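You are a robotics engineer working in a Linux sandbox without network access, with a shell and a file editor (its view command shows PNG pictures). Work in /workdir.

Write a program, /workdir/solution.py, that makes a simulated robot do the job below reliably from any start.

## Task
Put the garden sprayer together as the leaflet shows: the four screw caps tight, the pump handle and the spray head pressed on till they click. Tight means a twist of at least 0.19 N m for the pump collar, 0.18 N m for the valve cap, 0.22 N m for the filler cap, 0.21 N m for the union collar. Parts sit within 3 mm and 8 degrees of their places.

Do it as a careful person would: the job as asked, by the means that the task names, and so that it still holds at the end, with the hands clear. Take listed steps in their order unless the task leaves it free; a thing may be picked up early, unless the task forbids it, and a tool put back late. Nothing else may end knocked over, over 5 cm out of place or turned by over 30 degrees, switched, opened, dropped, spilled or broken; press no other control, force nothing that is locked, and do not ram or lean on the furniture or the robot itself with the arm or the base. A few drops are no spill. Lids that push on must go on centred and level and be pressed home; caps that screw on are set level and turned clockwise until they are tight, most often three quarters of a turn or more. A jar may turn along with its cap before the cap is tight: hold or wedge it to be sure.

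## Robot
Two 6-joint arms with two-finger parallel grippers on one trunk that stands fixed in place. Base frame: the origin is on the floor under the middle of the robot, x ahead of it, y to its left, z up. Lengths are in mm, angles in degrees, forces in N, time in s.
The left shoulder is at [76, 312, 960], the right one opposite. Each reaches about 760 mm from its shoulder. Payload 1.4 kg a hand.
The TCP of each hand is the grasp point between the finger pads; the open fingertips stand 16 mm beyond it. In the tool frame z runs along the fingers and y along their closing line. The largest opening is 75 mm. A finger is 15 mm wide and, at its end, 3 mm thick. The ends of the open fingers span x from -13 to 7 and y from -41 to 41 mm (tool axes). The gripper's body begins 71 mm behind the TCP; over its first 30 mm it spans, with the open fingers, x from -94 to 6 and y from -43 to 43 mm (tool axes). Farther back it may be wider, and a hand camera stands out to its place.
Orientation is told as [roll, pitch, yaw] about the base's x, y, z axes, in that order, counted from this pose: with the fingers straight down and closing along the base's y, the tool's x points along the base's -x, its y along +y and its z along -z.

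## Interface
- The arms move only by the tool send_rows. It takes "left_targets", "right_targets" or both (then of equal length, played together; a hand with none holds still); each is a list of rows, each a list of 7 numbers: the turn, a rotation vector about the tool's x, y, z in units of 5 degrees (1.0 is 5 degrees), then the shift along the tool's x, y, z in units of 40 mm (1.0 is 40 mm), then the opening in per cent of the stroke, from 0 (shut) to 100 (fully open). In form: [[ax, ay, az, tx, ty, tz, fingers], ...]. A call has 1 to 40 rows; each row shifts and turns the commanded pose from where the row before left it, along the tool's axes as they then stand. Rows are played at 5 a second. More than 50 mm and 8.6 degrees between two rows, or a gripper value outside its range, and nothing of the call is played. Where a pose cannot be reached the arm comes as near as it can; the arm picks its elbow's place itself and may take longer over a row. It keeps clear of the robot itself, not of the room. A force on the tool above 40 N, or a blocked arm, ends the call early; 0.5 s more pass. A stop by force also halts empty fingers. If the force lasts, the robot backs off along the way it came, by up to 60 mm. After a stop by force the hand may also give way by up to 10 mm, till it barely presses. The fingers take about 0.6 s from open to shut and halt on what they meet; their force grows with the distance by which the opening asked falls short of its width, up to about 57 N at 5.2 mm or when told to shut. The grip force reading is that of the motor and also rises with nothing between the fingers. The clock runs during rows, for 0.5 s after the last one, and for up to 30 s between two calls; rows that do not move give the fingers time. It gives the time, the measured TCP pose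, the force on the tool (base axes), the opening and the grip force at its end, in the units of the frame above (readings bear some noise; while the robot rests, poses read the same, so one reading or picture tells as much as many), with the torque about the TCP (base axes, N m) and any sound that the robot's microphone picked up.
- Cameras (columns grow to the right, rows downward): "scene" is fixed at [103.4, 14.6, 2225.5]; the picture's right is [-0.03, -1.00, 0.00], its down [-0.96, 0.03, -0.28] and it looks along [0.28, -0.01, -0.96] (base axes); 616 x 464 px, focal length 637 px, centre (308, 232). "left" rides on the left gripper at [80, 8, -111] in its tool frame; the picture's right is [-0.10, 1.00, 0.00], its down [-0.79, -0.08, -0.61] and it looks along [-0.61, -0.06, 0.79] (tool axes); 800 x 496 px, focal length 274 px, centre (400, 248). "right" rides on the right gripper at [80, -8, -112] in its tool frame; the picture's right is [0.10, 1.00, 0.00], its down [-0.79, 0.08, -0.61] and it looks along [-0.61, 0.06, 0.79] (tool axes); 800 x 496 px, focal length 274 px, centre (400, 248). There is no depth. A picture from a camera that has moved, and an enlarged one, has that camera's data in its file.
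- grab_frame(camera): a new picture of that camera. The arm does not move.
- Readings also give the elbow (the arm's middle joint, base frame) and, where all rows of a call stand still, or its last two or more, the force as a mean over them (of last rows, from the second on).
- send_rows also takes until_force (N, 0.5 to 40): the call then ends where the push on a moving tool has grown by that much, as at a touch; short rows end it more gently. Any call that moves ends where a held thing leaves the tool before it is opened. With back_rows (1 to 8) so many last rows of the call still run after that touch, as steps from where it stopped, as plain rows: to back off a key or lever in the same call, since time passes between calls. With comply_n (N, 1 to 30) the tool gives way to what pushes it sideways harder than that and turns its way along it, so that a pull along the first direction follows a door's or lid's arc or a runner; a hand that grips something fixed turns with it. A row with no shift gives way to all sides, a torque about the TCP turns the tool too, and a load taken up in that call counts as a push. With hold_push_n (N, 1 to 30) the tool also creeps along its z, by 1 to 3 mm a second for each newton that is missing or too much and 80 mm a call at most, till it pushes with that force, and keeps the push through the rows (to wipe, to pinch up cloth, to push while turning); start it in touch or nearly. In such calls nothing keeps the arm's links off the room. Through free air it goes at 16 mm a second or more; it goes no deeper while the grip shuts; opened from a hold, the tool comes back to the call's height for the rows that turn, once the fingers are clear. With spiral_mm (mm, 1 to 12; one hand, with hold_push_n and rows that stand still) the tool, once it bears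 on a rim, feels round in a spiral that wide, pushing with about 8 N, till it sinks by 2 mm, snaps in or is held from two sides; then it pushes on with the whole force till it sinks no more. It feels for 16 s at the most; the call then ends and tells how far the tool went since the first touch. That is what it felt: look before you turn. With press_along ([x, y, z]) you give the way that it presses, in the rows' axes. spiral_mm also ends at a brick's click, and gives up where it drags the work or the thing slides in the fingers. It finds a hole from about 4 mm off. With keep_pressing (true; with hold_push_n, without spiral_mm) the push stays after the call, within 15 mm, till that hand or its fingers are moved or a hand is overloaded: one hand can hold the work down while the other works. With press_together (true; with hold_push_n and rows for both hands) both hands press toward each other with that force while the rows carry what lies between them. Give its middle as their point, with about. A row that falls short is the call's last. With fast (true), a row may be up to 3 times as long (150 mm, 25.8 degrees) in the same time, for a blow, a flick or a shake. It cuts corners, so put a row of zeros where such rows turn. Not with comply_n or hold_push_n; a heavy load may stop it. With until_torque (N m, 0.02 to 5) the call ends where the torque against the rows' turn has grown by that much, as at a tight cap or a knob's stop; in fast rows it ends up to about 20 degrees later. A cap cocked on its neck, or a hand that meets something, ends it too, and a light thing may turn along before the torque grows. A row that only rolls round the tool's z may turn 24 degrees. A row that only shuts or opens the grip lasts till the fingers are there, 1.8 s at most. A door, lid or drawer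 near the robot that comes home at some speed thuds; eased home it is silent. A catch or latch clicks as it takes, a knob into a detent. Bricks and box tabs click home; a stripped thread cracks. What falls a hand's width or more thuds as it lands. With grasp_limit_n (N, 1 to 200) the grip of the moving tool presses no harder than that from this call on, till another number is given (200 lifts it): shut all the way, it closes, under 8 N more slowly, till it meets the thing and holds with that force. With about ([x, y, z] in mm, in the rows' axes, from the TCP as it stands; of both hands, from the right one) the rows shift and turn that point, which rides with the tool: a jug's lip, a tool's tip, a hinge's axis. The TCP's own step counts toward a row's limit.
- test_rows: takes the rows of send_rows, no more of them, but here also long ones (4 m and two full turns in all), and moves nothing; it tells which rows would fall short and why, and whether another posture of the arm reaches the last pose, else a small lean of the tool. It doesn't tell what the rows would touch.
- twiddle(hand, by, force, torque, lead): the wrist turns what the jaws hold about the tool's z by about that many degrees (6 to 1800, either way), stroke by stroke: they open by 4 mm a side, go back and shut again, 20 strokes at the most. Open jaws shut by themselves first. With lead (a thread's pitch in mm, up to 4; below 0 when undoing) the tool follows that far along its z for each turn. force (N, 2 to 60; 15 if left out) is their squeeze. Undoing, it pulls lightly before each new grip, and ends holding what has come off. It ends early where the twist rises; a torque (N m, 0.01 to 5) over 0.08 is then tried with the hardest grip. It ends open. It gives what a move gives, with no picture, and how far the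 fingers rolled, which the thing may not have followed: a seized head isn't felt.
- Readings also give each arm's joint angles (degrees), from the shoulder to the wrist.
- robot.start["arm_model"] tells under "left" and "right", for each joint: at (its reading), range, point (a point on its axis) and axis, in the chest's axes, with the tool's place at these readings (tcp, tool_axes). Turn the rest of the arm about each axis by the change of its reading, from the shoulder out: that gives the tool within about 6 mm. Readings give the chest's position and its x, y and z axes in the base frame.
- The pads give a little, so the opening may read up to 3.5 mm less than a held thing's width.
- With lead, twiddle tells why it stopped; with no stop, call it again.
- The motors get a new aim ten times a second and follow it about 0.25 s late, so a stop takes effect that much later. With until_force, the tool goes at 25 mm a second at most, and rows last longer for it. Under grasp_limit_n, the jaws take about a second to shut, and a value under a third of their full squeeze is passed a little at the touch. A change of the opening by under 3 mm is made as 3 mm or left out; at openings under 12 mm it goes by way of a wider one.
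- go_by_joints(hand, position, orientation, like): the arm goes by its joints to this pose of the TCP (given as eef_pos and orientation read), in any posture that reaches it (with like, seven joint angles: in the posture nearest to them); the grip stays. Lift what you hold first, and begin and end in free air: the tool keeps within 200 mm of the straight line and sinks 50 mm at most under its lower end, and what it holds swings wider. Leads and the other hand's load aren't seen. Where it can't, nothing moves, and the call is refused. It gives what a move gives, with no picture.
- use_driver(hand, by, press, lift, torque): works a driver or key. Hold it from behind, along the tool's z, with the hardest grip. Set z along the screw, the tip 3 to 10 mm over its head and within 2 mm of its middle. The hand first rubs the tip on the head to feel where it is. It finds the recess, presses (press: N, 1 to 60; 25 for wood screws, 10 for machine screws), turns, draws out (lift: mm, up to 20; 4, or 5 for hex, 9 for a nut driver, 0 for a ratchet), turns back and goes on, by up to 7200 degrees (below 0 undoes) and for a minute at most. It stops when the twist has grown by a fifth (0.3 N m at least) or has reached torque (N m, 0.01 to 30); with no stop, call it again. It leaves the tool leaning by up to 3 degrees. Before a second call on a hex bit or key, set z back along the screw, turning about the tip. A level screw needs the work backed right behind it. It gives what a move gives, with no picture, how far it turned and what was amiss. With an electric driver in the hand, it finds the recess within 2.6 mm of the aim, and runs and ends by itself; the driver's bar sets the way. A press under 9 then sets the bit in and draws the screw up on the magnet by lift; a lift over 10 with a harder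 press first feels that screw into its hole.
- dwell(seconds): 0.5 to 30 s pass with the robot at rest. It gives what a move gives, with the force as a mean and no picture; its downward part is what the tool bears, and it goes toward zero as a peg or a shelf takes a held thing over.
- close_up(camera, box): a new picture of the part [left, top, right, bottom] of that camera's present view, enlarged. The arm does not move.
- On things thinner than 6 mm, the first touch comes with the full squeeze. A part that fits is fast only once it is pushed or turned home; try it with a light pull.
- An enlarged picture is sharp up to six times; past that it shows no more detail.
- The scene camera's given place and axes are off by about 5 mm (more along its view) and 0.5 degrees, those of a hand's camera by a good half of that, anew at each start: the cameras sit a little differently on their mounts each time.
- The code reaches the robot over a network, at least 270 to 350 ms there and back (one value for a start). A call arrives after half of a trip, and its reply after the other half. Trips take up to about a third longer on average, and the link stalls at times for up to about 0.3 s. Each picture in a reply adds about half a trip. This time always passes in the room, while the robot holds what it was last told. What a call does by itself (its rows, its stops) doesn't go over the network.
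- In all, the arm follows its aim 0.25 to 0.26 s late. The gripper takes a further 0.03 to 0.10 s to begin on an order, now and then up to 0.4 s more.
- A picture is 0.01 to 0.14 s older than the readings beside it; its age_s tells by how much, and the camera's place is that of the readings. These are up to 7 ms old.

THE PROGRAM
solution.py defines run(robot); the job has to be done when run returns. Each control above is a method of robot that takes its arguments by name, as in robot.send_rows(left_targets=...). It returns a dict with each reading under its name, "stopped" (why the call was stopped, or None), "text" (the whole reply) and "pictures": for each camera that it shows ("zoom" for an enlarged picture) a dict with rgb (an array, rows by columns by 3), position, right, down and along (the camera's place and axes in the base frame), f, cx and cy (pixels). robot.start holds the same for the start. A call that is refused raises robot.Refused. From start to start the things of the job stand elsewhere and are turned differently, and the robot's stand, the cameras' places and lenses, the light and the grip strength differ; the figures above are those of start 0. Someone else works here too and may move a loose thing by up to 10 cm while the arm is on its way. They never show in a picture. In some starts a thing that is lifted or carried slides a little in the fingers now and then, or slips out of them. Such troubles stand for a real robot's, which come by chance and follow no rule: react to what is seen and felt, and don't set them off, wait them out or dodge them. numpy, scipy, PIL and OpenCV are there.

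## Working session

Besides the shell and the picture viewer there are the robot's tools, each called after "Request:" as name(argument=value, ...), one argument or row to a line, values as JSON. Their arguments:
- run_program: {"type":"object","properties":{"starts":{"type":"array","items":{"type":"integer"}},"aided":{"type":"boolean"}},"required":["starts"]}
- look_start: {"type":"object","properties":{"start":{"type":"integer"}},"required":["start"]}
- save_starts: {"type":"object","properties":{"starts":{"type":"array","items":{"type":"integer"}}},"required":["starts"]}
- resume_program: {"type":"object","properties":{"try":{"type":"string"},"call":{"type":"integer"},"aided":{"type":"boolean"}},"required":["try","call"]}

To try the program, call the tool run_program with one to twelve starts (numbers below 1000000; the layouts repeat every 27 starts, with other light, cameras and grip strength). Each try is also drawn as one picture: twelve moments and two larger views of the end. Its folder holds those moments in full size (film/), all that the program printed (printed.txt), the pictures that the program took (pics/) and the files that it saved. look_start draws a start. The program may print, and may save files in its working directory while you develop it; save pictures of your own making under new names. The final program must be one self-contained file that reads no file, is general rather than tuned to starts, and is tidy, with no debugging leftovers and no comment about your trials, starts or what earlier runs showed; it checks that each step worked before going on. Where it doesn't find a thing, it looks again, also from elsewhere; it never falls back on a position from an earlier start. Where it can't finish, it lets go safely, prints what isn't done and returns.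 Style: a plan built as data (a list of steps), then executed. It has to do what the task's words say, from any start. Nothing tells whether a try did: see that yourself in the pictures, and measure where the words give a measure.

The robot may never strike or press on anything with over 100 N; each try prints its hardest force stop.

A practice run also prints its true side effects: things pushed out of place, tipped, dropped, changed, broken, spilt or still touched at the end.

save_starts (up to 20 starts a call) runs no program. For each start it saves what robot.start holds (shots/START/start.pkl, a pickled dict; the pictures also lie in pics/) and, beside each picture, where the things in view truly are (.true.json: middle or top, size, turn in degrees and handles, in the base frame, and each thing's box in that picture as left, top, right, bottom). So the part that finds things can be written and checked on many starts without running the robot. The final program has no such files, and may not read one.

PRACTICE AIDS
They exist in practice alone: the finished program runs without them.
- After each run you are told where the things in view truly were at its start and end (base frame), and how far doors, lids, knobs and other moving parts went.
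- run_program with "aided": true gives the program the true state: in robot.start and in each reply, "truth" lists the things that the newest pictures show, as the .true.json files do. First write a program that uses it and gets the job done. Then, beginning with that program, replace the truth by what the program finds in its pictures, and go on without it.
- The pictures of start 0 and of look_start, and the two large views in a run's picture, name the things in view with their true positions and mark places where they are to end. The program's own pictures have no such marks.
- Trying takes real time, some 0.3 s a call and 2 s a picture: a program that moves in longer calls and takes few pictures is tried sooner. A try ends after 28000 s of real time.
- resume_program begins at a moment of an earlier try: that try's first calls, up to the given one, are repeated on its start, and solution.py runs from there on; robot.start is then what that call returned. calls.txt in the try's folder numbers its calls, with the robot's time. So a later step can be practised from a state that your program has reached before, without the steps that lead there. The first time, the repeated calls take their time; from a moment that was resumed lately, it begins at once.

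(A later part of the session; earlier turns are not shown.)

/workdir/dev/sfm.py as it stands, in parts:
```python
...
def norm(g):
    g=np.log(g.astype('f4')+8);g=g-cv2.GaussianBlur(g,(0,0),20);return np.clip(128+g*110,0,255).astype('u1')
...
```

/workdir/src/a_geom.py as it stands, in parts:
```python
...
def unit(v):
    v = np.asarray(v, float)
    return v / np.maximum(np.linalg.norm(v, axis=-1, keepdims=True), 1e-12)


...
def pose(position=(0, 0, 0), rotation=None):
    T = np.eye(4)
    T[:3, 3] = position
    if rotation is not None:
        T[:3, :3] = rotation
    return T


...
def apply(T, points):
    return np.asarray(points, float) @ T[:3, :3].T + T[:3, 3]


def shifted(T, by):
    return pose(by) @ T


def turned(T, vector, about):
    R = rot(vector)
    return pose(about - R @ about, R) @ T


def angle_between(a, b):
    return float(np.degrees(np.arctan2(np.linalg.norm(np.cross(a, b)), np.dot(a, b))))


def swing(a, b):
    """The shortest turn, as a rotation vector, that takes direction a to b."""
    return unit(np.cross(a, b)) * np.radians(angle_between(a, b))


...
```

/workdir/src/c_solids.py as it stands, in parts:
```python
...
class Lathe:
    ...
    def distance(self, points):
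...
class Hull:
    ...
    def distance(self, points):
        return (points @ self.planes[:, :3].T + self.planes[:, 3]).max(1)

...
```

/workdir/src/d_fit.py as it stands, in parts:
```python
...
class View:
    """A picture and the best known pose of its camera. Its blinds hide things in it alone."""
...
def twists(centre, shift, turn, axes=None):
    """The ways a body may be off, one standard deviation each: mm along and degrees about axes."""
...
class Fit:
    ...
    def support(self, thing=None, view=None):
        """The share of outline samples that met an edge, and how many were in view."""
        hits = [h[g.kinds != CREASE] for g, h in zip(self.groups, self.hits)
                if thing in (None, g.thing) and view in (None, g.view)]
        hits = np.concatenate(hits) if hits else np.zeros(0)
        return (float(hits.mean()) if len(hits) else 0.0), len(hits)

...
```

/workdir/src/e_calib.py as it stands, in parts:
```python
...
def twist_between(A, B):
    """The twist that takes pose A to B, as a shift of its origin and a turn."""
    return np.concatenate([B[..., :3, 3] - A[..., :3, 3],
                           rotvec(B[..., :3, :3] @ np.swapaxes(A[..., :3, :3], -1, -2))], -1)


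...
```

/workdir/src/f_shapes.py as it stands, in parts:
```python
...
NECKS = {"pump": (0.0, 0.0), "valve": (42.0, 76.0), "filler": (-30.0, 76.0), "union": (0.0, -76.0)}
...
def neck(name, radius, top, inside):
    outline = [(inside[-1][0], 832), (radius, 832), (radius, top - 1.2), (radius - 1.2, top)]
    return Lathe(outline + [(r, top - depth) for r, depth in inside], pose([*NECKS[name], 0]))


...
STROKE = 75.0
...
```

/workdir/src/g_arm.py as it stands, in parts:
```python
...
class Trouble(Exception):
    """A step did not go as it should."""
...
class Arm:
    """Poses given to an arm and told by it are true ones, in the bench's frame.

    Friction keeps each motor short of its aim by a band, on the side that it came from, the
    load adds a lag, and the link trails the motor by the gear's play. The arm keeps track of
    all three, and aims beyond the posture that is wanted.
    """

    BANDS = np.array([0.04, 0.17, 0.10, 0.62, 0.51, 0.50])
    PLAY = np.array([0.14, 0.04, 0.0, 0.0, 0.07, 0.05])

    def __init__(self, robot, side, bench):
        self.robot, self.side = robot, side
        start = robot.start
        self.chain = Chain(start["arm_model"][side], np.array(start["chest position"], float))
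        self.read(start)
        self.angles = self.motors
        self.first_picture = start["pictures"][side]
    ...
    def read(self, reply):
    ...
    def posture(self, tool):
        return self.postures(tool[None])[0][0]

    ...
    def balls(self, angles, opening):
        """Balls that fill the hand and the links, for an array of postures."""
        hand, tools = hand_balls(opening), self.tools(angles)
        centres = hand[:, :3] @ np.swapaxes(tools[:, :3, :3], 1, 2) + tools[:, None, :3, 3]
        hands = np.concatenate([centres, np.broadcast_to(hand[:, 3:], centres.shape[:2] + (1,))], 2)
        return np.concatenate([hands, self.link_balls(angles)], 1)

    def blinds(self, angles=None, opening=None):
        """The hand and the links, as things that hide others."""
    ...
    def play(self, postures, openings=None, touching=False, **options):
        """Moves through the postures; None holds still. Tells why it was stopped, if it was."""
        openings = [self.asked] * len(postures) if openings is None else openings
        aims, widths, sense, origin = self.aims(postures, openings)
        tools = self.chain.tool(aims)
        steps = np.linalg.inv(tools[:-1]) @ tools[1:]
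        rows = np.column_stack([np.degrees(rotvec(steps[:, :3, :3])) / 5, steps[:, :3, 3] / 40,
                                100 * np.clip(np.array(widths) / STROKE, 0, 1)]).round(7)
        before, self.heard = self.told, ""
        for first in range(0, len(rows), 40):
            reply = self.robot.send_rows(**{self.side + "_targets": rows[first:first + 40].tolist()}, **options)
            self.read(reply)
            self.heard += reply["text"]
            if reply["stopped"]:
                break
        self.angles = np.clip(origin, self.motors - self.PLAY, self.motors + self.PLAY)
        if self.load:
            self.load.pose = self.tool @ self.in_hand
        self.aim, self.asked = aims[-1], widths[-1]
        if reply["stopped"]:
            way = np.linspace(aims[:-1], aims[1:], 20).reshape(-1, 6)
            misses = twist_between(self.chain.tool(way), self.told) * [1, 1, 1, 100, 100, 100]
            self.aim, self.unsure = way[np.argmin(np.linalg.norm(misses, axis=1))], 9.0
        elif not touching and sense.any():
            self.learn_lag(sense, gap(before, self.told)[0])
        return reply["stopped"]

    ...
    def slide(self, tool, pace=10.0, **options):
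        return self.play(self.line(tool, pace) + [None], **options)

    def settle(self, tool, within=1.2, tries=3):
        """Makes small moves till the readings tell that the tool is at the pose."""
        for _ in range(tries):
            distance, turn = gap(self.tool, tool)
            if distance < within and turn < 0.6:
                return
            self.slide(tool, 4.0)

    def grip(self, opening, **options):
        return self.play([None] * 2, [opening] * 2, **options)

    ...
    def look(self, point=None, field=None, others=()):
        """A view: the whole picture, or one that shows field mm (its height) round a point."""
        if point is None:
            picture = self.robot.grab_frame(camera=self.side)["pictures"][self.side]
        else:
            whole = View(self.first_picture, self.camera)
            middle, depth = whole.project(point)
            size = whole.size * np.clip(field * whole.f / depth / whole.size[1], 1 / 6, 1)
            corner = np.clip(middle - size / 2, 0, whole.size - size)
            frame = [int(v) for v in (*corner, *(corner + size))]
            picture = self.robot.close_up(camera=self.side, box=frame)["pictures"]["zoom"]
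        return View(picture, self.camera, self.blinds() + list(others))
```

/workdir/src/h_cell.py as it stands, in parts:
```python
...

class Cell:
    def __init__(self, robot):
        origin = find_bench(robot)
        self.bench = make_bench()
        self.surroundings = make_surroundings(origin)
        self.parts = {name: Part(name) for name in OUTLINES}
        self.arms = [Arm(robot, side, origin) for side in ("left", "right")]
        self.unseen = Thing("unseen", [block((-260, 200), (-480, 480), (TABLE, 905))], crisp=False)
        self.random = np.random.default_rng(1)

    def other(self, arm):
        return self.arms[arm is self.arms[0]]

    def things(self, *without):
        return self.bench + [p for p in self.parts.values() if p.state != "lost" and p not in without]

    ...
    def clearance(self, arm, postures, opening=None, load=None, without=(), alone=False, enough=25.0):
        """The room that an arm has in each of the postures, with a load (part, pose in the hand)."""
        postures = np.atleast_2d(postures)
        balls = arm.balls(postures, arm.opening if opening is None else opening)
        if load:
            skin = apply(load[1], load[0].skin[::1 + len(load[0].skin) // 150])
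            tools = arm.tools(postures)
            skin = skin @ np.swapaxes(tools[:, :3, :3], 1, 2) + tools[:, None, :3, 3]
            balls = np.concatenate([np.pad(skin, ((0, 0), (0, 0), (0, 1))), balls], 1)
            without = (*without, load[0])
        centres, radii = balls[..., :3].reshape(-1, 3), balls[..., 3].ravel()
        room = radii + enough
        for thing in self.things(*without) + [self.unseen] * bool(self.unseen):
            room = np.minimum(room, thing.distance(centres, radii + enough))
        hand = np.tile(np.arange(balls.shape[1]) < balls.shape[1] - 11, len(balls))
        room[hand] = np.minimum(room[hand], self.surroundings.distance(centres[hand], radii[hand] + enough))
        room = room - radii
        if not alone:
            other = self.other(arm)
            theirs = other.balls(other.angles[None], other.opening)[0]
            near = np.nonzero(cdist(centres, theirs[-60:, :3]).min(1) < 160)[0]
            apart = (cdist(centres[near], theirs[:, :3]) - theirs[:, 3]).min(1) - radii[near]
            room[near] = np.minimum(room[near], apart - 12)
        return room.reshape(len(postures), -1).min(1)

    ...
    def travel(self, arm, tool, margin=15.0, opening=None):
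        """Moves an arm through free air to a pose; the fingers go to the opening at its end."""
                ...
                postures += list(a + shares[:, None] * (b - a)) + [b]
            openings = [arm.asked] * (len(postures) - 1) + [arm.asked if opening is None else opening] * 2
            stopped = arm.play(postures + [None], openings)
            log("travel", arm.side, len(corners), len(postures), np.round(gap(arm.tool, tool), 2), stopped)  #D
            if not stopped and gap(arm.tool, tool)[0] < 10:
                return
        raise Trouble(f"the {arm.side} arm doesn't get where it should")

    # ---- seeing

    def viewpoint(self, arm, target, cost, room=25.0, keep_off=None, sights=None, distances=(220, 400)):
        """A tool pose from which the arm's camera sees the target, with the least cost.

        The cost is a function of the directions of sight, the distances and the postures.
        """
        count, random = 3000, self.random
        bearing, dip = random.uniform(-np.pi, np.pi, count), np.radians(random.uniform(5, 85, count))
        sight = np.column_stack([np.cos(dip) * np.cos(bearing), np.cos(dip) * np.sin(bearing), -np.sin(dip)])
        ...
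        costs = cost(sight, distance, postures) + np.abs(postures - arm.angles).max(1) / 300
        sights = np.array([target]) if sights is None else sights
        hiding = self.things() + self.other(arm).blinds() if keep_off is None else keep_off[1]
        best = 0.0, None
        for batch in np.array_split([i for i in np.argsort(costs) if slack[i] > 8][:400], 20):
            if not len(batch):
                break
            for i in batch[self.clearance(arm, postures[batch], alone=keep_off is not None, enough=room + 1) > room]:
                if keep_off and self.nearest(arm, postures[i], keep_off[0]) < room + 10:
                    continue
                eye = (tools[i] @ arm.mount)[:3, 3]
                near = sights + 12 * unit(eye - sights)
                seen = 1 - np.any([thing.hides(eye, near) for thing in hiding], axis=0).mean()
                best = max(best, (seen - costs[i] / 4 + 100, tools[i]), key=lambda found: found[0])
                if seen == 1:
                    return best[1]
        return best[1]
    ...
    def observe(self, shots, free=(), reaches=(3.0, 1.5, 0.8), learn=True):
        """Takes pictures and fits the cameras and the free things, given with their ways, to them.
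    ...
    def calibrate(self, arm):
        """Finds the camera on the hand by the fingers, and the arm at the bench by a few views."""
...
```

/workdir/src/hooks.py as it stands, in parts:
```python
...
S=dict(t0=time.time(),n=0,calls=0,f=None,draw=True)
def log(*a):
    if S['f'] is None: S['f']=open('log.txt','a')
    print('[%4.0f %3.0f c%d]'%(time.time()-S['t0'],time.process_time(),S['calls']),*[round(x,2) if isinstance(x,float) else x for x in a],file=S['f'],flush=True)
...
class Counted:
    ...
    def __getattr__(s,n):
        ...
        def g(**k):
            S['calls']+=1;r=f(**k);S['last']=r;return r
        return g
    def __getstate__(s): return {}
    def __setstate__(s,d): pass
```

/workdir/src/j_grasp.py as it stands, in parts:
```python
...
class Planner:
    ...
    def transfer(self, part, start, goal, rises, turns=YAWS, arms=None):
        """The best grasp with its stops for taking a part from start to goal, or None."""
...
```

View /tmp/m64.png

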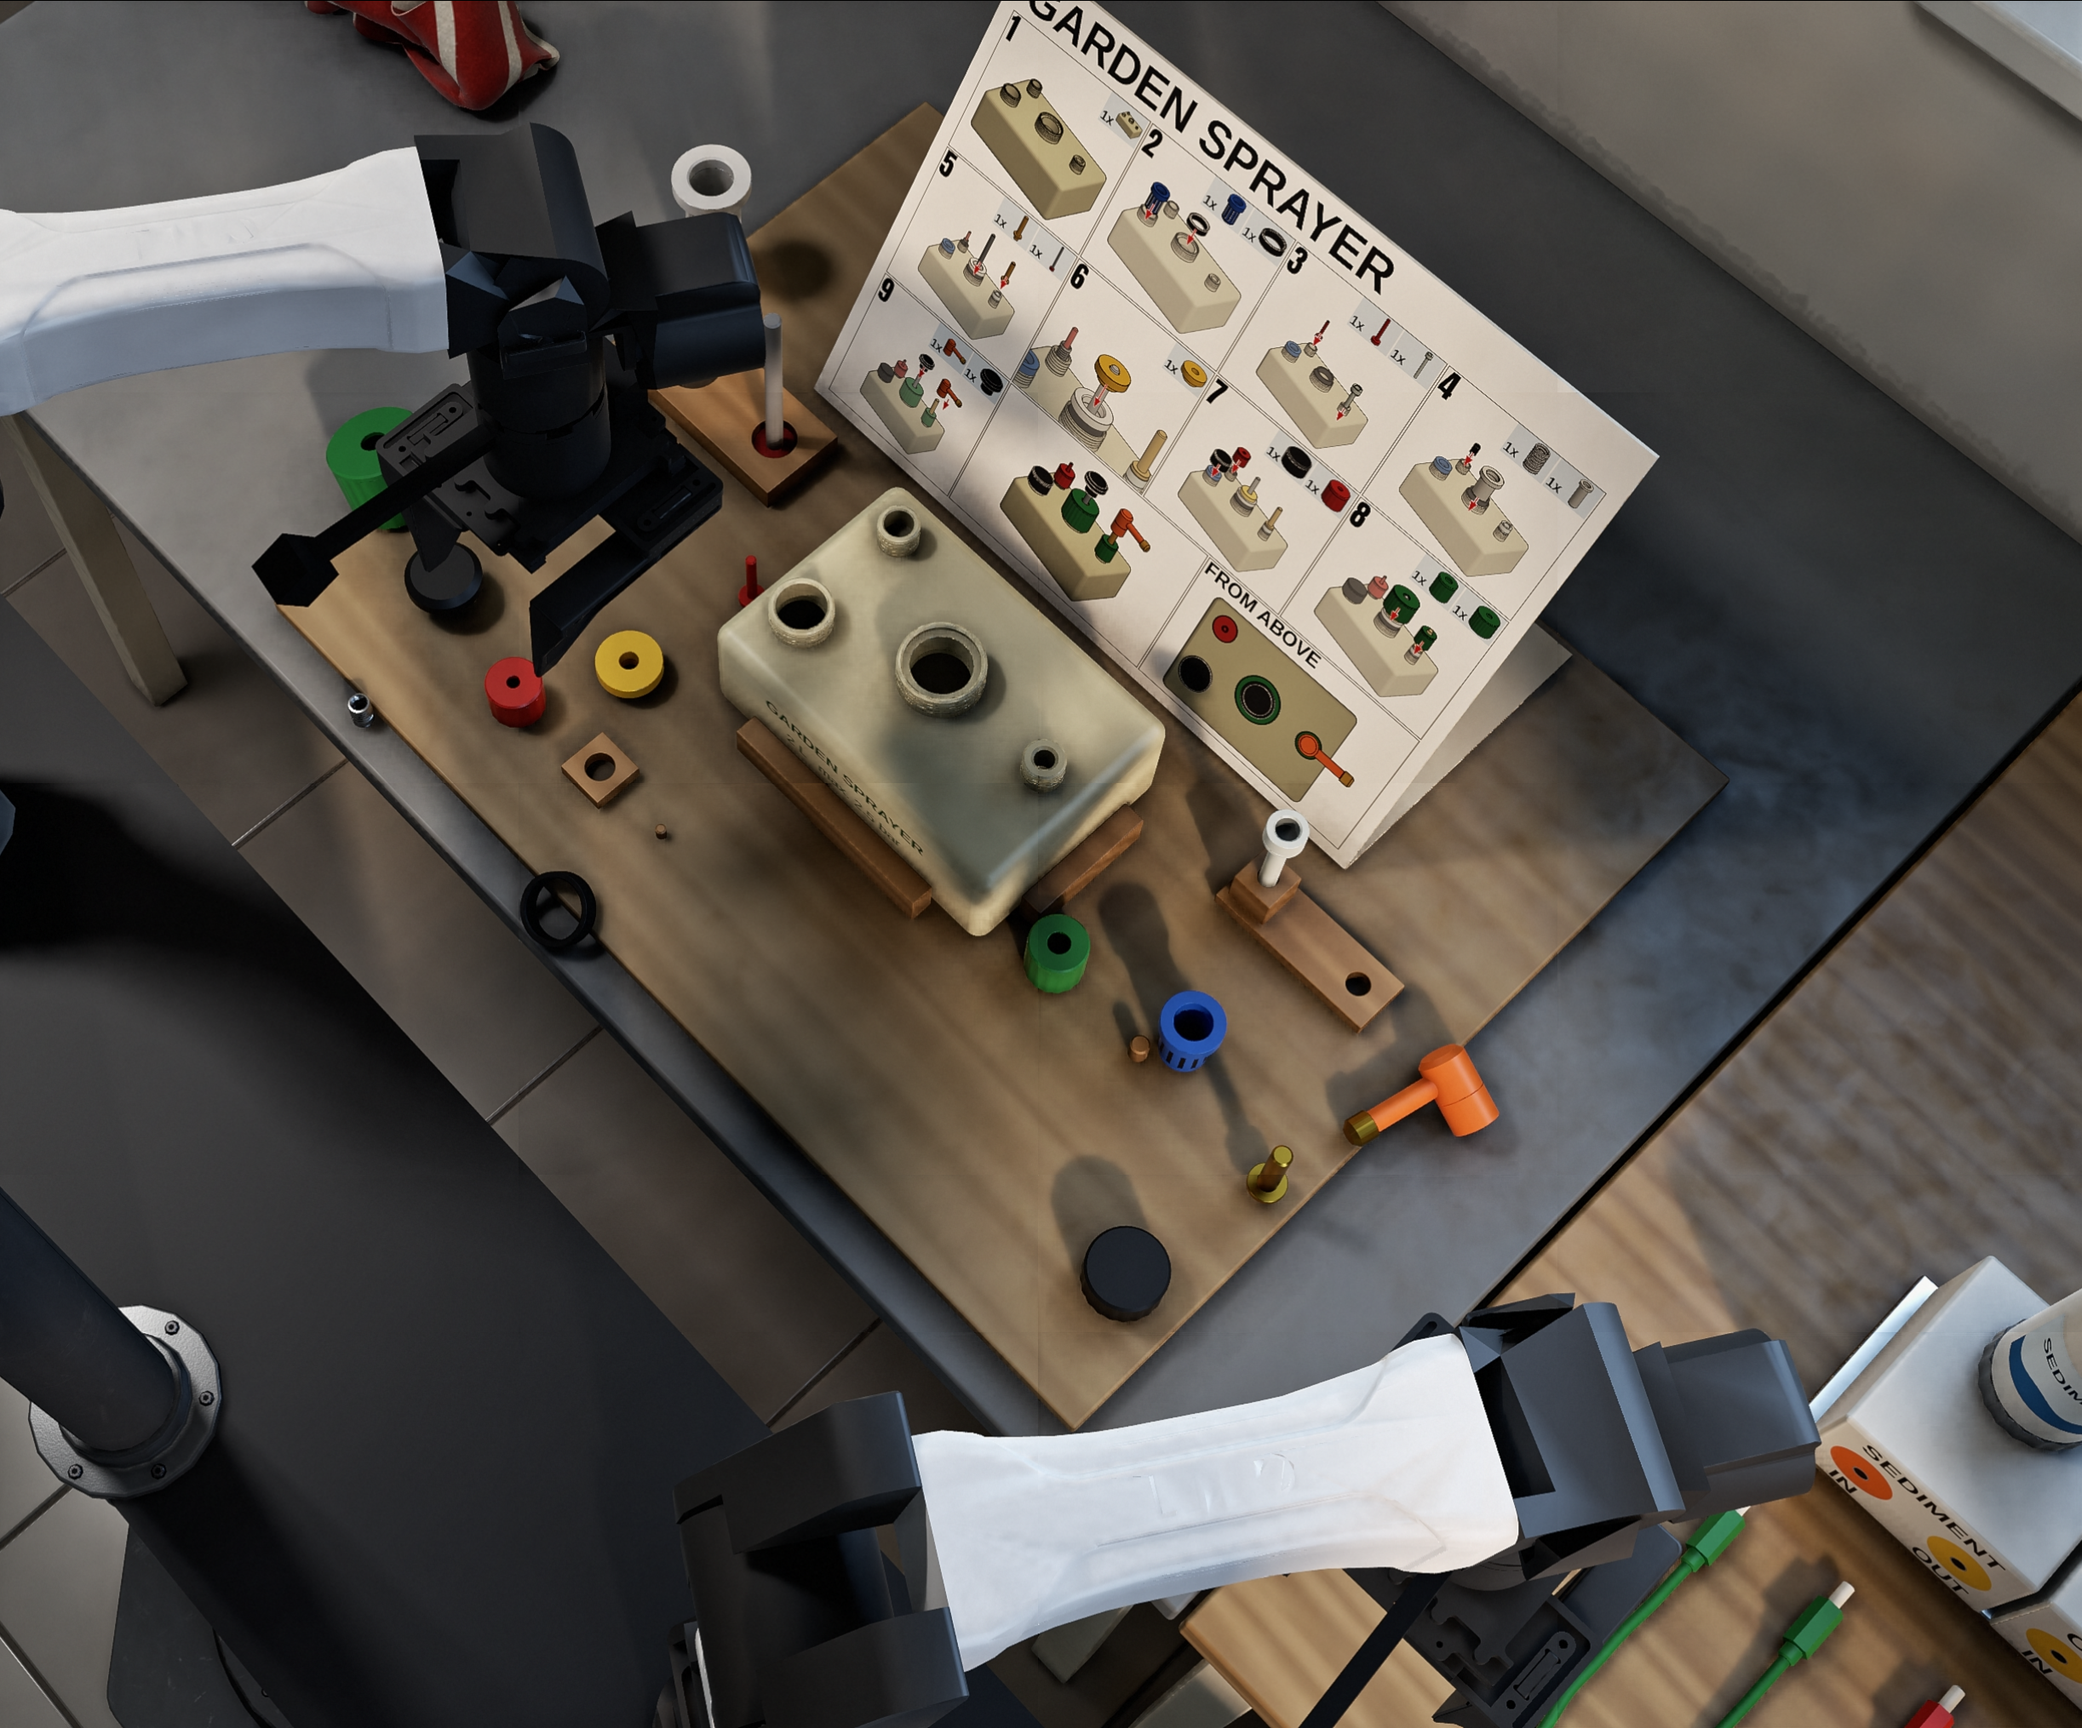

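```bash
cd /workdir; printf 'runs/\nshots/\n*.pkl\n*.png\n__pycache__/\nstart0/\npics/\n' > .gitignore; rm -f dev/sfm.pkl dev/sfm2.pkl
python - <<'E'
s=open('src/g_arm.py').read()
s=s.replace("PLAY = np.array([0.14, 0.04, 0.0, 0.0, 0.07, 0.05])","PLAY = np.array([0.12, 0.06, 0.02, 0.01, 0.075, 0.045])")
s=s.replace('''        return View(picture, self.camera, self.blinds() + list(others))''','''        view = View(picture, self.camera, self.blinds() + list(others))
        for blind in view.blinds:
            eye = apply(inv(blind.pose), view.eye[None])
            blind.solids = [solid for solid in blind.solids if solid.distance(eye)[0] > 15]
        return view''')
s=s.replace('''            self.load.pose = self.tool @ self.in_hand
        self.aim''','''            self.load.pose = self.tool @ self.in_hand
        self.aim''')
open('src/g_arm.py','w').write(s)
s=open('src/h_cell.py').read()
s=s.replace("apart - 12)","apart - self.APART)").replace("room + 10:","room + self.APART:").replace("class Cell:\n","class Cell:\n    APART = 30.0\n\n").replace("min(1) < 160)","min(1) < 190)")
s=s.replace('''    # ---- seeing
''','''    def park(self, arm):
        """Takes an arm out of the way, to above its own base."""
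        home = np.array([15.0 if arm.side == "left" else -15.0, -5, 100, 60, 0, 0])
        if np.abs(arm.angles - home).max() > 10:
            self.travel(arm, arm.tools(home))

    # ---- seeing
''')
open('src/h_cell.py','w').write(s)
s=open('src/hooks.py').read()
s=s.replace("S['calls']+=1;r=f(**k);S['last']=r;return r","""S['calls']+=1;r=f(**k);S['last']=r
            odd=[l for l in r.get('text','').split('\\n') if l and not l.startswith(('left_','right_','time_s','chest','left joints allow','right joints allow'))]
            if odd and n not in('close_up','grab_frame'): log('  TEXT',' | '.join(odd)[:400])
            return r""")
open('src/hooks.py','w').write(s)
E
cat > src/k_skill.py <<'E'
from j_grasp import *

# --------------------------------------------------------------------------------------
# Skills
# --------------------------------------------------------------------------------------


class Fitter:
    def __init__(self, robot):
        self.cell = Cell(robot)
        self.planner = Planner(self.cell)

    # ---- holding

    def close(self, arm, part, width, squeeze=30):
        if part.name == "seal":
            arm.grip(width - 2.5)
        else:
            arm.grip(0, grasp_limit_n=squeeze)
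        log("  gripped", arm.opening, "of", width)  #D
        if not width - 4.5 < arm.opening < width + 1.5:
            raise Trouble(f"the fingers don't hold the {part.name}")

    def pick(self, part, grasp, stop, rise):
        cell, arm = self.cell, stop.arm
        hold = inv(part.pose) @ stop.tool
        cell.travel(arm, shifted(stop.tool, stop.back), opening=stop.opening)
        for frames, spread in (([(None, None)], 3.0), ([], 1.0)):
            free = [(part, twists(part.centre, [spread, spread, 0.3], [0.5, 0.5, 0]))]
            before = part.pose
            fit = cell.observe([(arm, frames + [(part.centre, 2.6 * part.size + 25)])], free, (2 * spread, 1.5, 0.8),
                               learn=bool(frames))
            log("  look", part.name, fit.support(part), part.pose[:3, 3] - before[:3, 3], "nudge", gap(arm.nudge @ arm.tool, arm.tool))  #D
            if frames:
                arm.slide(part.pose @ hold, 6.0)
        arm.settle(part.pose @ hold, 1.0)
        log("  at grasp", twist_between(part.pose @ hold, arm.tool) * [1, 1, 1, 57, 57, 57])  #D
        self.close(arm, part, grasp.width)
        arm.load, arm.in_hand, part.state = part, inv(arm.tool) @ part.pose, "held"
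        arm.in_hand[1, 3] -= apply(arm.in_hand, grasp.point)[1]
        arm.slide(shifted(arm.tool, UP * rise), 6.0)

    def slips(self, arm, scale=1.0):
        """The ways in which a held part may have moved in the fingers."""
        pads = apply(arm.tool, [0, 0, 8])
        return twists(pads, np.array([1.5, 0.4, 1.5]) * scale, np.array([1.2, 3, 1.2]) * scale, arm.tool)

    def let_go(self, arm, stop):
        arm.load = None
        arm.grip(stop.opening)
        arm.slide(shifted(arm.tool, stop.back), 7.0)

    # ---- inserting

    def post_watcher(self, arm, tools, points, part):
        """Takes the other arm to where it sees some points from the side while this one works."""
        cell, watcher = self.cell, self.cell.other(arm)
        postures = arm.postures(tools)[0]
        busy = arm.balls(postures, STROKE).reshape(-1, 4)
        across = unit(tools[0][:3, 1] * [1, 1, 0])

        def cost(sight, distance, postures):
            return 1.5 * (1 - np.abs(sight @ across)) + np.abs(sight[:, 2] + 0.4) + distance / 600

        hiding = cell.things(part) + arm.blinds(postures[0], arm.opening)
        around = np.array([[0, 0, 6], [0, 0, 18], [12, 0, 6], [-12, 0, 6], [0, 12, 6], [0, -12, 6]])
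        sights = (np.array(points)[:, None] + around).reshape(-1, 3)
        cell.travel(watcher, cell.viewpoint(watcher, sights.mean(0), cost, keep_off=(busy, hiding), sights=sights))

    def watch(self, part, neck, free, learn=False):
        """Looks with both cameras at a part on or over a neck."""
        low, high = np.array([*NECKS[neck], 835.0]), apply(part.pose, UP * part.height)
        frame = (low + high) / 2, max(105.0, np.linalg.norm(high - low) + 30)
        return self.cell.observe([(arm, [frame]) for arm in self.cell.arms], free, learn=learn)

    def sight(self, arm, step, guide, first=False):
        """Finds the held part and its guide. Tells the spot that the part is to be centred on."""
        part, spot = arm.load, np.array([*NECKS[step.neck], 0.0])
        free = [(part, self.slips(arm, 1.0 if first else 0.5))]
        if guide:
            guide = self.cell.parts[guide]
            free.append((guide, twists(guide.pose[:3, 3], [0.4, 0.4, 0.2], [0.6, 0.6, 0])))
        fit = self.watch(part, step.neck, free, first)
        spot = apply(guide.pose, UP * guide.height) if guide else spot
        log("  sight", fit.support(part), guide and fit.support(guide), "off", part.pose[:3, 3] - spot * [1, 1, 0], "lean", np.degrees(swing(part.axis, UP))[:2], "F", arm.force, "hand", apply(arm.in_hand, [0, 0, 0]))  #D
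        return spot

    def upright_at(self, arm, spot, height):
        """The tool pose that puts the held part upright over a spot, with its foot at a height."""
        foot = arm.load.pose[:3, 3]
        return shifted(turned(arm.tool, swing(arm.load.axis, UP), foot), [*spot[:2], height] - foot)

    def line_up(self, arm, step, guide, height, spot):
        for _ in range(5):
            arm.slide(self.upright_at(arm, spot, height), 5.0)
            spot = self.sight(arm, step, guide)
            if np.linalg.norm((arm.load.pose[:3, 3] - spot)[:2]) < 0.6 and angle_between(arm.load.axis, UP) < 0.8:
                break
        return spot

    def lower(self, arm, step):
        """Takes the held part down through its gates."""
        part = arm.load
        spot = self.sight(arm, step, step.gates[0][1], first=True)
        for height, guide in step.gates:
            for attempt in range(5):
                spot = self.line_up(arm, step, guide, height + 2.5, spot)
                depth = max(height - 4, step.seat)
                log(" gate", height, attempt)  #D
                arm.slide(self.upright_at(arm, spot, depth), 2.5, touching=True)
                spot = self.sight(arm, step, guide)
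                if part.pose[2, 3] < depth + 1.6 and angle_between(part.axis, UP) < 3:
                    break
            else:
                raise Trouble(f"the {part.name} doesn't go in")
        return spot

    def bring(self, step):
        """Picks a part up and takes it to above its neck."""
        cell, part = self.cell, self.cell.parts[step.part]
        goal, above = pose([*NECKS[step.neck], step.seat]), step.above - step.seat + 12
        rise = 45 if part.name in ("dip tube", "rod") else 28
        grasp, pick, put = self.planner.transfer(part, part.pose, goal, (rise, above + 5))
        arm = pick.arm
        log(part.name, arm.side, grasp.label, pick.cost, put.cost, arm.posture(pick.tool), arm.posture(put.tool))  #D
        cell.park(cell.other(arm))
        self.pick(part, grasp, pick, rise)
        cell.travel(arm, shifted(put.tool, UP * above))
        tools = np.array([shifted(put.tool, UP * above), put.tool, shifted(put.tool, put.back)])
        self.post_watcher(arm, tools, [[*NECKS[step.neck], z] for z, _ in step.gates], part)
        return arm, put
E
cat > dev/drv.py <<'E'
import sys,pickle; sys.path.insert(0,'/workdir/src')
from k_skill import *
import hooks
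from collections import namedtuple
NAME={'sieve':'filler sieve','seal':'neck seal','pin':'valve pin','spring':'valve spring','barrel':'pump barrel','riser':'brass riser','rod':'piston rod','bush':'guide bush','handle':'pump handle','head':'spray head'}
Step=namedtuple('Step','part neck seat above gates')
def save(f,tag): pickle.dump(f,open(f'state_{tag}.pkl','wb'));log('SAVED',tag)
def load(robot,path,calls=0):
    f=pickle.load(open(f'/workdir/runs/{path}.pkl','rb'));hooks.S['calls']=calls
    for a in f.cell.arms: a.robot=robot
    return f
def seeded(robot):
    f=Fitter(robot);c=f.cell
    for a in c.arms: c.park(a)
    for a in c.arms: c.calibrate(a);c.park(a)
    tr={t['name']:t for t in robot.start['truth']};tank=np.array(tr['piston rod']['centre'])-[60,195,0];tank[2]=0
    for n,p in c.parts.items():
        t=tr[NAME.get(n,n)];p.state='loose';p.pose=pose(np.array(t['centre'])-tank-p.middle)
        if n!='head': p.pose[2,3]=762
    c.unseen=None
    return f
def finish(f,arm,put,step):
    part=arm.load;f.let_go(arm,put);part.state='fitted'
    fit=f.watch(part,step.neck,[(part,twists(part.centre,[1,1,2.5],[2,2,0]))]);part.known=True
    log('  LEFT',fit.support(part),part.pose[:3,3]-[*NECKS[step.neck],0],part.axis)
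def probe(f,arm,step,spot,n=5,d=2.0):
    T=f.upright_at(arm,spot,arm.load.pose[2,3])
    for k in range(1,n+1):
        G=shifted(T,-UP*d*k);arm.slide(G,2,touching=True);e=(arm.tool-G)[:3,3];log('  probe',arm.load.pose[2,3],'short',e,'F',arm.force)
        if e[2]>3.5: break
    f.sight(arm,step,None)
    arm.slide(arm.tool,2,touching=True)
E
cat > solution.py <<'E'
import sys; sys.path.insert(0,'/workdir/dev')
from drv import *
def run(robot):
    robot=hooks.Counted(robot)
    f=seeded(robot);c=f.cell;save(f,'cal')
    P=c.parts
    top=lambda n:P[n].pose[2,3]+P[n].height
    for name,neck,seat,gates,n in(('sieve','filler',818.7,lambda:[(853,None)],5),('seal','pump',852,lambda:[(855,None)],0),('pin','valve',846,lambda:[(855,None)],10),('dip tube','union',768.2,lambda:[(855,None)],0),
        ('spring','valve',None,lambda:[(top('pin'),'pin')],0),('barrel','pump',779.7,lambda:[(864,'seal')],4)):
        g=gates();step=Step(name,neck,seat or P['pin'].pose[2,3]+6,g[0][0],g)
        arm,put=f.bring(step);spot=f.lower(arm,step)
        log('  down',arm.slide(f.upright_at(arm,spot,step.seat+(1 if n else .5)),4,touching=True,until_force=15),arm.load.pose[:3,3],arm.force)
        if n: probe(f,arm,step,spot,n)
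        finish(f,arm,put,step);save(f,name.split()[0])
E
git add -A >/dev/null; git commit -qm "work in progress"; cd dev; time python fake.py 1; tail -3 /tmp/fk/log.txt
```

```text
[   7   7 c27]   look sieve (0.9, 100) [0. 0. 0.] nudge (5.802030200417954e-13, 1.9206983986414984e-15)
[   7   7 c27]   at grasp [-0.   -0.09 -0.   -0.01  0.   -0.01]
[   7   7 c28]   gripped 0.0 of 34.2bash: git: command not found
bash: git: command not found
Traceback (most recent call last):
  File "/workdir/dev/fake.py", line 30, in <module>
    solution.run(Fake(int(sys.argv[1])))
    ~~~~~~~~~~~~^^^^^^^^^^^^^^^^^^^^^^^^
  File "/workdir/solution.py", line 11, in run
    arm,put=f.bring(step);spot=f.lower(arm,step)
            ~~~~~~~^^^^^^
  File "/workdir/src/k_skill.py", line 127, in bring
    self.pick(part, grasp, pick, rise)
    ~~~~~~~~~^^^^^^^^^^^^^^^^^^^^^^^^^
  File "/workdir/src/k_skill.py", line 38, in pick
    self.close(arm, part, grasp.width)
    ~~~~~~~~~~^^^^^^^^^^^^^^^^^^^^^^^^
  File "/workdir/src/k_skill.py", line 22, in close
    raise Trouble(f"the fingers don't hold the {part.name}")
g_arm.Trouble: the fingers don't hold the sieve

real	0m7.165s
user	0m6.887s
sys	0m0.686s
```

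```bash
cd /workdir; rm -f .gitignore; python - <<'E'
s=open('dev/fake.py').read()
s=s.replace("    solution.run(","    import k_skill\n    def close(self,arm,part,width,*a,**k): arm.grip(width)\n    k_skill.Fitter.close=close\n    solution.run(")
open('dev/fake.py','w').write(s)
E
cd dev; time python fake.py 1; grep -v "travel\|sight\|look\|probe\|at grasp" /tmp/fk/log.txt | tail -32 | cut -c1-170
```

```text
[   1   2 c5] calibrate left (0.9, 100) [0.94 0.07]
[   2   2 c7] calibrate left (0.9, 100) [0.99 0.15]
[   3   3 c9] calibrate left (0.9, 100) [1.11 0.12]
[   3   4 c11] calibrate left (0.9, 100) [0.96 0.08]
[   3   4 c11] [0. 0. 0. 0. 0. 0. 0. 0. 0. 0. 0. 0. 0. 0. 0.]
[   3   4 c14] fingers (0.9, 100) [0. 0. 0.]
[   4   5 c15] calibrate right (0.9, 100) [0.92 0.15]
[   5   5 c17] calibrate right (0.9, 100) [1.13 0.32]
[   5   6 c19] calibrate right (0.9, 100) [0.97 0.26]
[   6   7 c21] calibrate right (0.9, 100) [0.91 0.13]
[   6   7 c21] [0. 0. 0. 0. 0. 0. 0. 0. 0. 0. 0. 0. 0. 0. 0.]
[   6   7 c22] SAVED cal
[   6   7 c22] sieve right (28, 41.0, 8, 9.0) 0.5 0.52 [-0.15 32.87 90.49 28.63  0.07 -0.14] [34.66 39.5  65.19 47.42  2.5  -4.72]
[   7   8 c36]  gate 853 0
[   7   9 c40]   down None [-29.98  75.97 819.7 ] [-0.4 -0.6  0. ]
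[   8  10 c52]   LEFT (0.9, 100) [  0.02  -0.03 809.7 ] [ 0. -0.  1.]
[   8  10 c52] SAVED sieve
[   9  11 c52] seal left (35, 14.0, 8, 6.5) 0.56 0.51 [-25.97  19.98 123.7    1.47   3.42  -4.9 ] [-40.7   53.03  42.44  49.54   0.4   -0.57]
[  10  13 c67]  gate 855 0
[  11  13 c71]   down None [ -0.02   0.02 852.35] [ 0.2  0.8 -0.2]
[  11  14 c75]   LEFT (0.9, 100) [ -0.02   0.02 852.35] [ 0. -0.  1.]
[  11  14 c75] SAVED seal
[  12  14 c75] pin right (28, 23.0, 8, 30.5) 0.52 0.64 [44.04 39.02 84.72 28.32 -1.89  3.57] [31.02 56.37 32.98 62.65 -0.48  0.9 ]
[  13  16 c90]  gate 855 0
[  13  16 c94]   down None [ 42.  76. 847.] [-0.4 -0.6  0. ]
[  14  17 c111]   LEFT (0.9, 100) [ -0.   0. 827.] [ 0. -0.  1.]
[  14  17 c111] SAVED pin
[  14  17 c111] dip tube right (28, 92.0, 8, 12.5) 0.51 0.51 [ 3.32 39.35 66.79 45.9  -1.56  2.93] [17.26 30.52 79.71 41.8   1.29 -2.42]
[  15  19 c126]  gate 855 0
[  15  19 c130]   down None [  0.  -76.  768.7] [-0.4 -0.6  0. ]
[  16  20 c134]   LEFT (0.9, 100) [  0.    0.  768.7] [-0.  0.  1.]
[  16  20 c134] SAVED dipTraceback (most recent call last):
  File "/workdir/dev/fake.py", line 33, in <module>
    solution.run(Fake(int(sys.argv[1])))
    ~~~~~~~~~~~~^^^^^^^^^^^^^^^^^^^^^^^^
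  File "/workdir/solution.py", line 11, in run
    arm,put=f.bring(step);spot=f.lower(arm,step)
            ~~~~~~~^^^^^^
  File "/workdir/src/k_skill.py", line 123, in bring
    grasp, pick, put = self.planner.transfer(part, part.pose, goal, (rise, above + 5))
    ^^^^^^^^^^^^^^^^
TypeError: cannot unpack non-iterable NoneType object

real	0m21.127s
user	0m24.304s
sys	0m0.701s
```

```bash
cd /workdir; sed -i "s/('pin','valve',846,lambda:\[(855,None)\],10)/('pin','valve',835,lambda:[(855,None)],3)/; s/seat or P\['pin'\].pose\[2,3\]+6/seat or max(845,P['pin'].pose[2,3]+6)/" solution.py; cd dev; python fake.py 1; grep -v "travel\|sight\|look\|probe\|at grasp" /tmp/fk/log.txt | tail -12 | cut -c1-170
```

```text
[  15  19 c127]   LEFT (0.9, 100) [  0.03  -0.08 768.7 ] [-0.  0.  1.]
[  15  19 c127] SAVED dip
[  17  21 c127] spring left (42, 21.7, 8, 7.5) 0.55 0.62 [ -5.58  31.18 106.77   0.96  -9.59  10.82] [-32.52  43.47  62.83  31.73   1.68  -1.87]
[  19  23 c142]  gate 878.0 0
[  19  23 c146]   down None [ 41.99  75.99 845.5 ] [ 0.2  0.8 -0.2]
[  19  24 c150]   LEFT (0.9, 100) [ -0.01  -0.01 845.5 ] [0. 0. 1.]
[  19  24 c150] SAVED spring
[  19  24 c150] barrel left (42, 92.8, 8, 9.0) 0.51 0.51 [-11.    -1.94 129.84  10.1    0.67  -0.74] [-40.73  45.81  57.34  34.85   0.49  -0.54]
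[  21  26 c165]  gate 864 0
[  21  26 c169]   down None [ -0.03   0.   780.7 ] [ 0.2  0.8 -0.2]
[  22  27 c180]   LEFT (0.9, 100) [ -0.03   0.   772.7 ] [0. 0. 1.]
[  22  27 c180] SAVED barrel
```

Request:
run_program(
  starts=[1],
  aided=true,
)

```text
start 1: the program crashed; ended at 367 s after 221 calls; force stops 0; side effects: gs spring is still touched; picture: runs/011_start1/film.png
truly, at the start (base frame, mm): neck seal middle [385.0, 146.0, 768.0], turned -55.0 degrees; pump barrel middle [391.0, 236.0, 808.0], turned -132.0 degrees; piston rod middle [560.0, 112.0, 832.0], turned -90.0 degrees; guide bush middle [302.0, 177.0, 770.0], turned -165.0 degrees; valve pin middle [396.0, 27.0, 786.0], turned 38.0 degrees; valve spring middle [505.0, 235.0, 772.0], turned 137.0 degrees; filler sieve middle [505.0, -301.0, 783.0], turned -11.0 degrees; dip tube middle [560.0, -273.0, 811.0], turned -90.0 degrees; brass riser middle [642.0, -378.0, 793.0], turned -169.0 degrees; pump collar middle [475.0, 182.0, 783.0], turned -90.0 degrees; pump handle middle [628.0, 178.0, 777.0], turned -149.0 degrees; valve cap middle [301.0, 27.0, 775.0], turned -166.0 degrees; filler cap middle [291.0, -227.0, 774.0], turned 26.0 degrees; union collar middle [287.0, -156.0, 778.0], turned -159.0 degrees; spray head middle [404.0, -268.0, 773.0], turned 92.0 degrees; green tube middle [382.0, -684.0, 754.0]
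truly, at the end (base frame, mm): neck seal middle [388.0, 143.0, 768.0], turned -60.0 degrees; pump barrel middle [391.0, 236.0, 808.0], turned -132.0 degrees; piston rod middle [560.0, 112.0, 832.0], turned -90.0 degrees; guide bush middle [302.0, 177.0, 770.0], turned -165.0 degrees; valve pin middle [543.0, -7.0, 864.0], turned 39.0 degrees; valve spring middle [542.0, -8.0, 898.0], turned 117.0 degrees; filler sieve middle [471.0, -6.0, 840.0], turned 28.0 degrees; dip tube middle [501.0, -159.0, 818.0], turned -80.0 degrees; brass riser middle [642.0, -378.0, 793.0], turned -169.0 degrees; pump collar middle [475.0, 182.0, 783.0], turned -90.0 degrees; pump handle middle [628.0, 178.0, 777.0], turned -149.0 degrees; valve cap middle [301.0, 27.0, 775.0], turned -166.0 degrees; filler cap middle [291.0, -227.0, 774.0], turned 26.0 degrees; union collar middle [287.0, -156.0, 778.0], turned -159.0 degrees; spray head middle [404.0, -268.0, 773.0], turned 92.0 degrees; sprayer tank middle [501.0, -83.0, 809.0], turned -90.0 degrees
Traceback (most recent call last):
  File "solution.py", line 11, in run
    arm,put=f.bring(step);spot=f.lower(arm,step)
                               ~~~~~~~^^^^^^^^^^
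  File "/workdir/src/k_skill.py", line 107, in lower
    spot = self.line_up(arm, step, guide, height + 2.5, spot)
  File "/workdir/src/k_skill.py", line 95, in line_up
    arm.slide(self.upright_at(arm, spot, height), 5.0)
    ~~~~~~~~~^^^^^^^^^^^^^^^^^^^^^^^^^^^^^^^^^^^^^^^^^
  File "/workdir/src/g_arm.py", line 170, in slide
    return self.play(self.line(tool, pace) + [None], **options)
                     ~~~~~~~~~^^^^^^^^^^^^
  File "/workdir/src/g_arm.py", line 166, in line
    raise Trouble(f"the {self.side} arm can't reach that far")
g_arm.Trouble: the left arm can't reach that far
```

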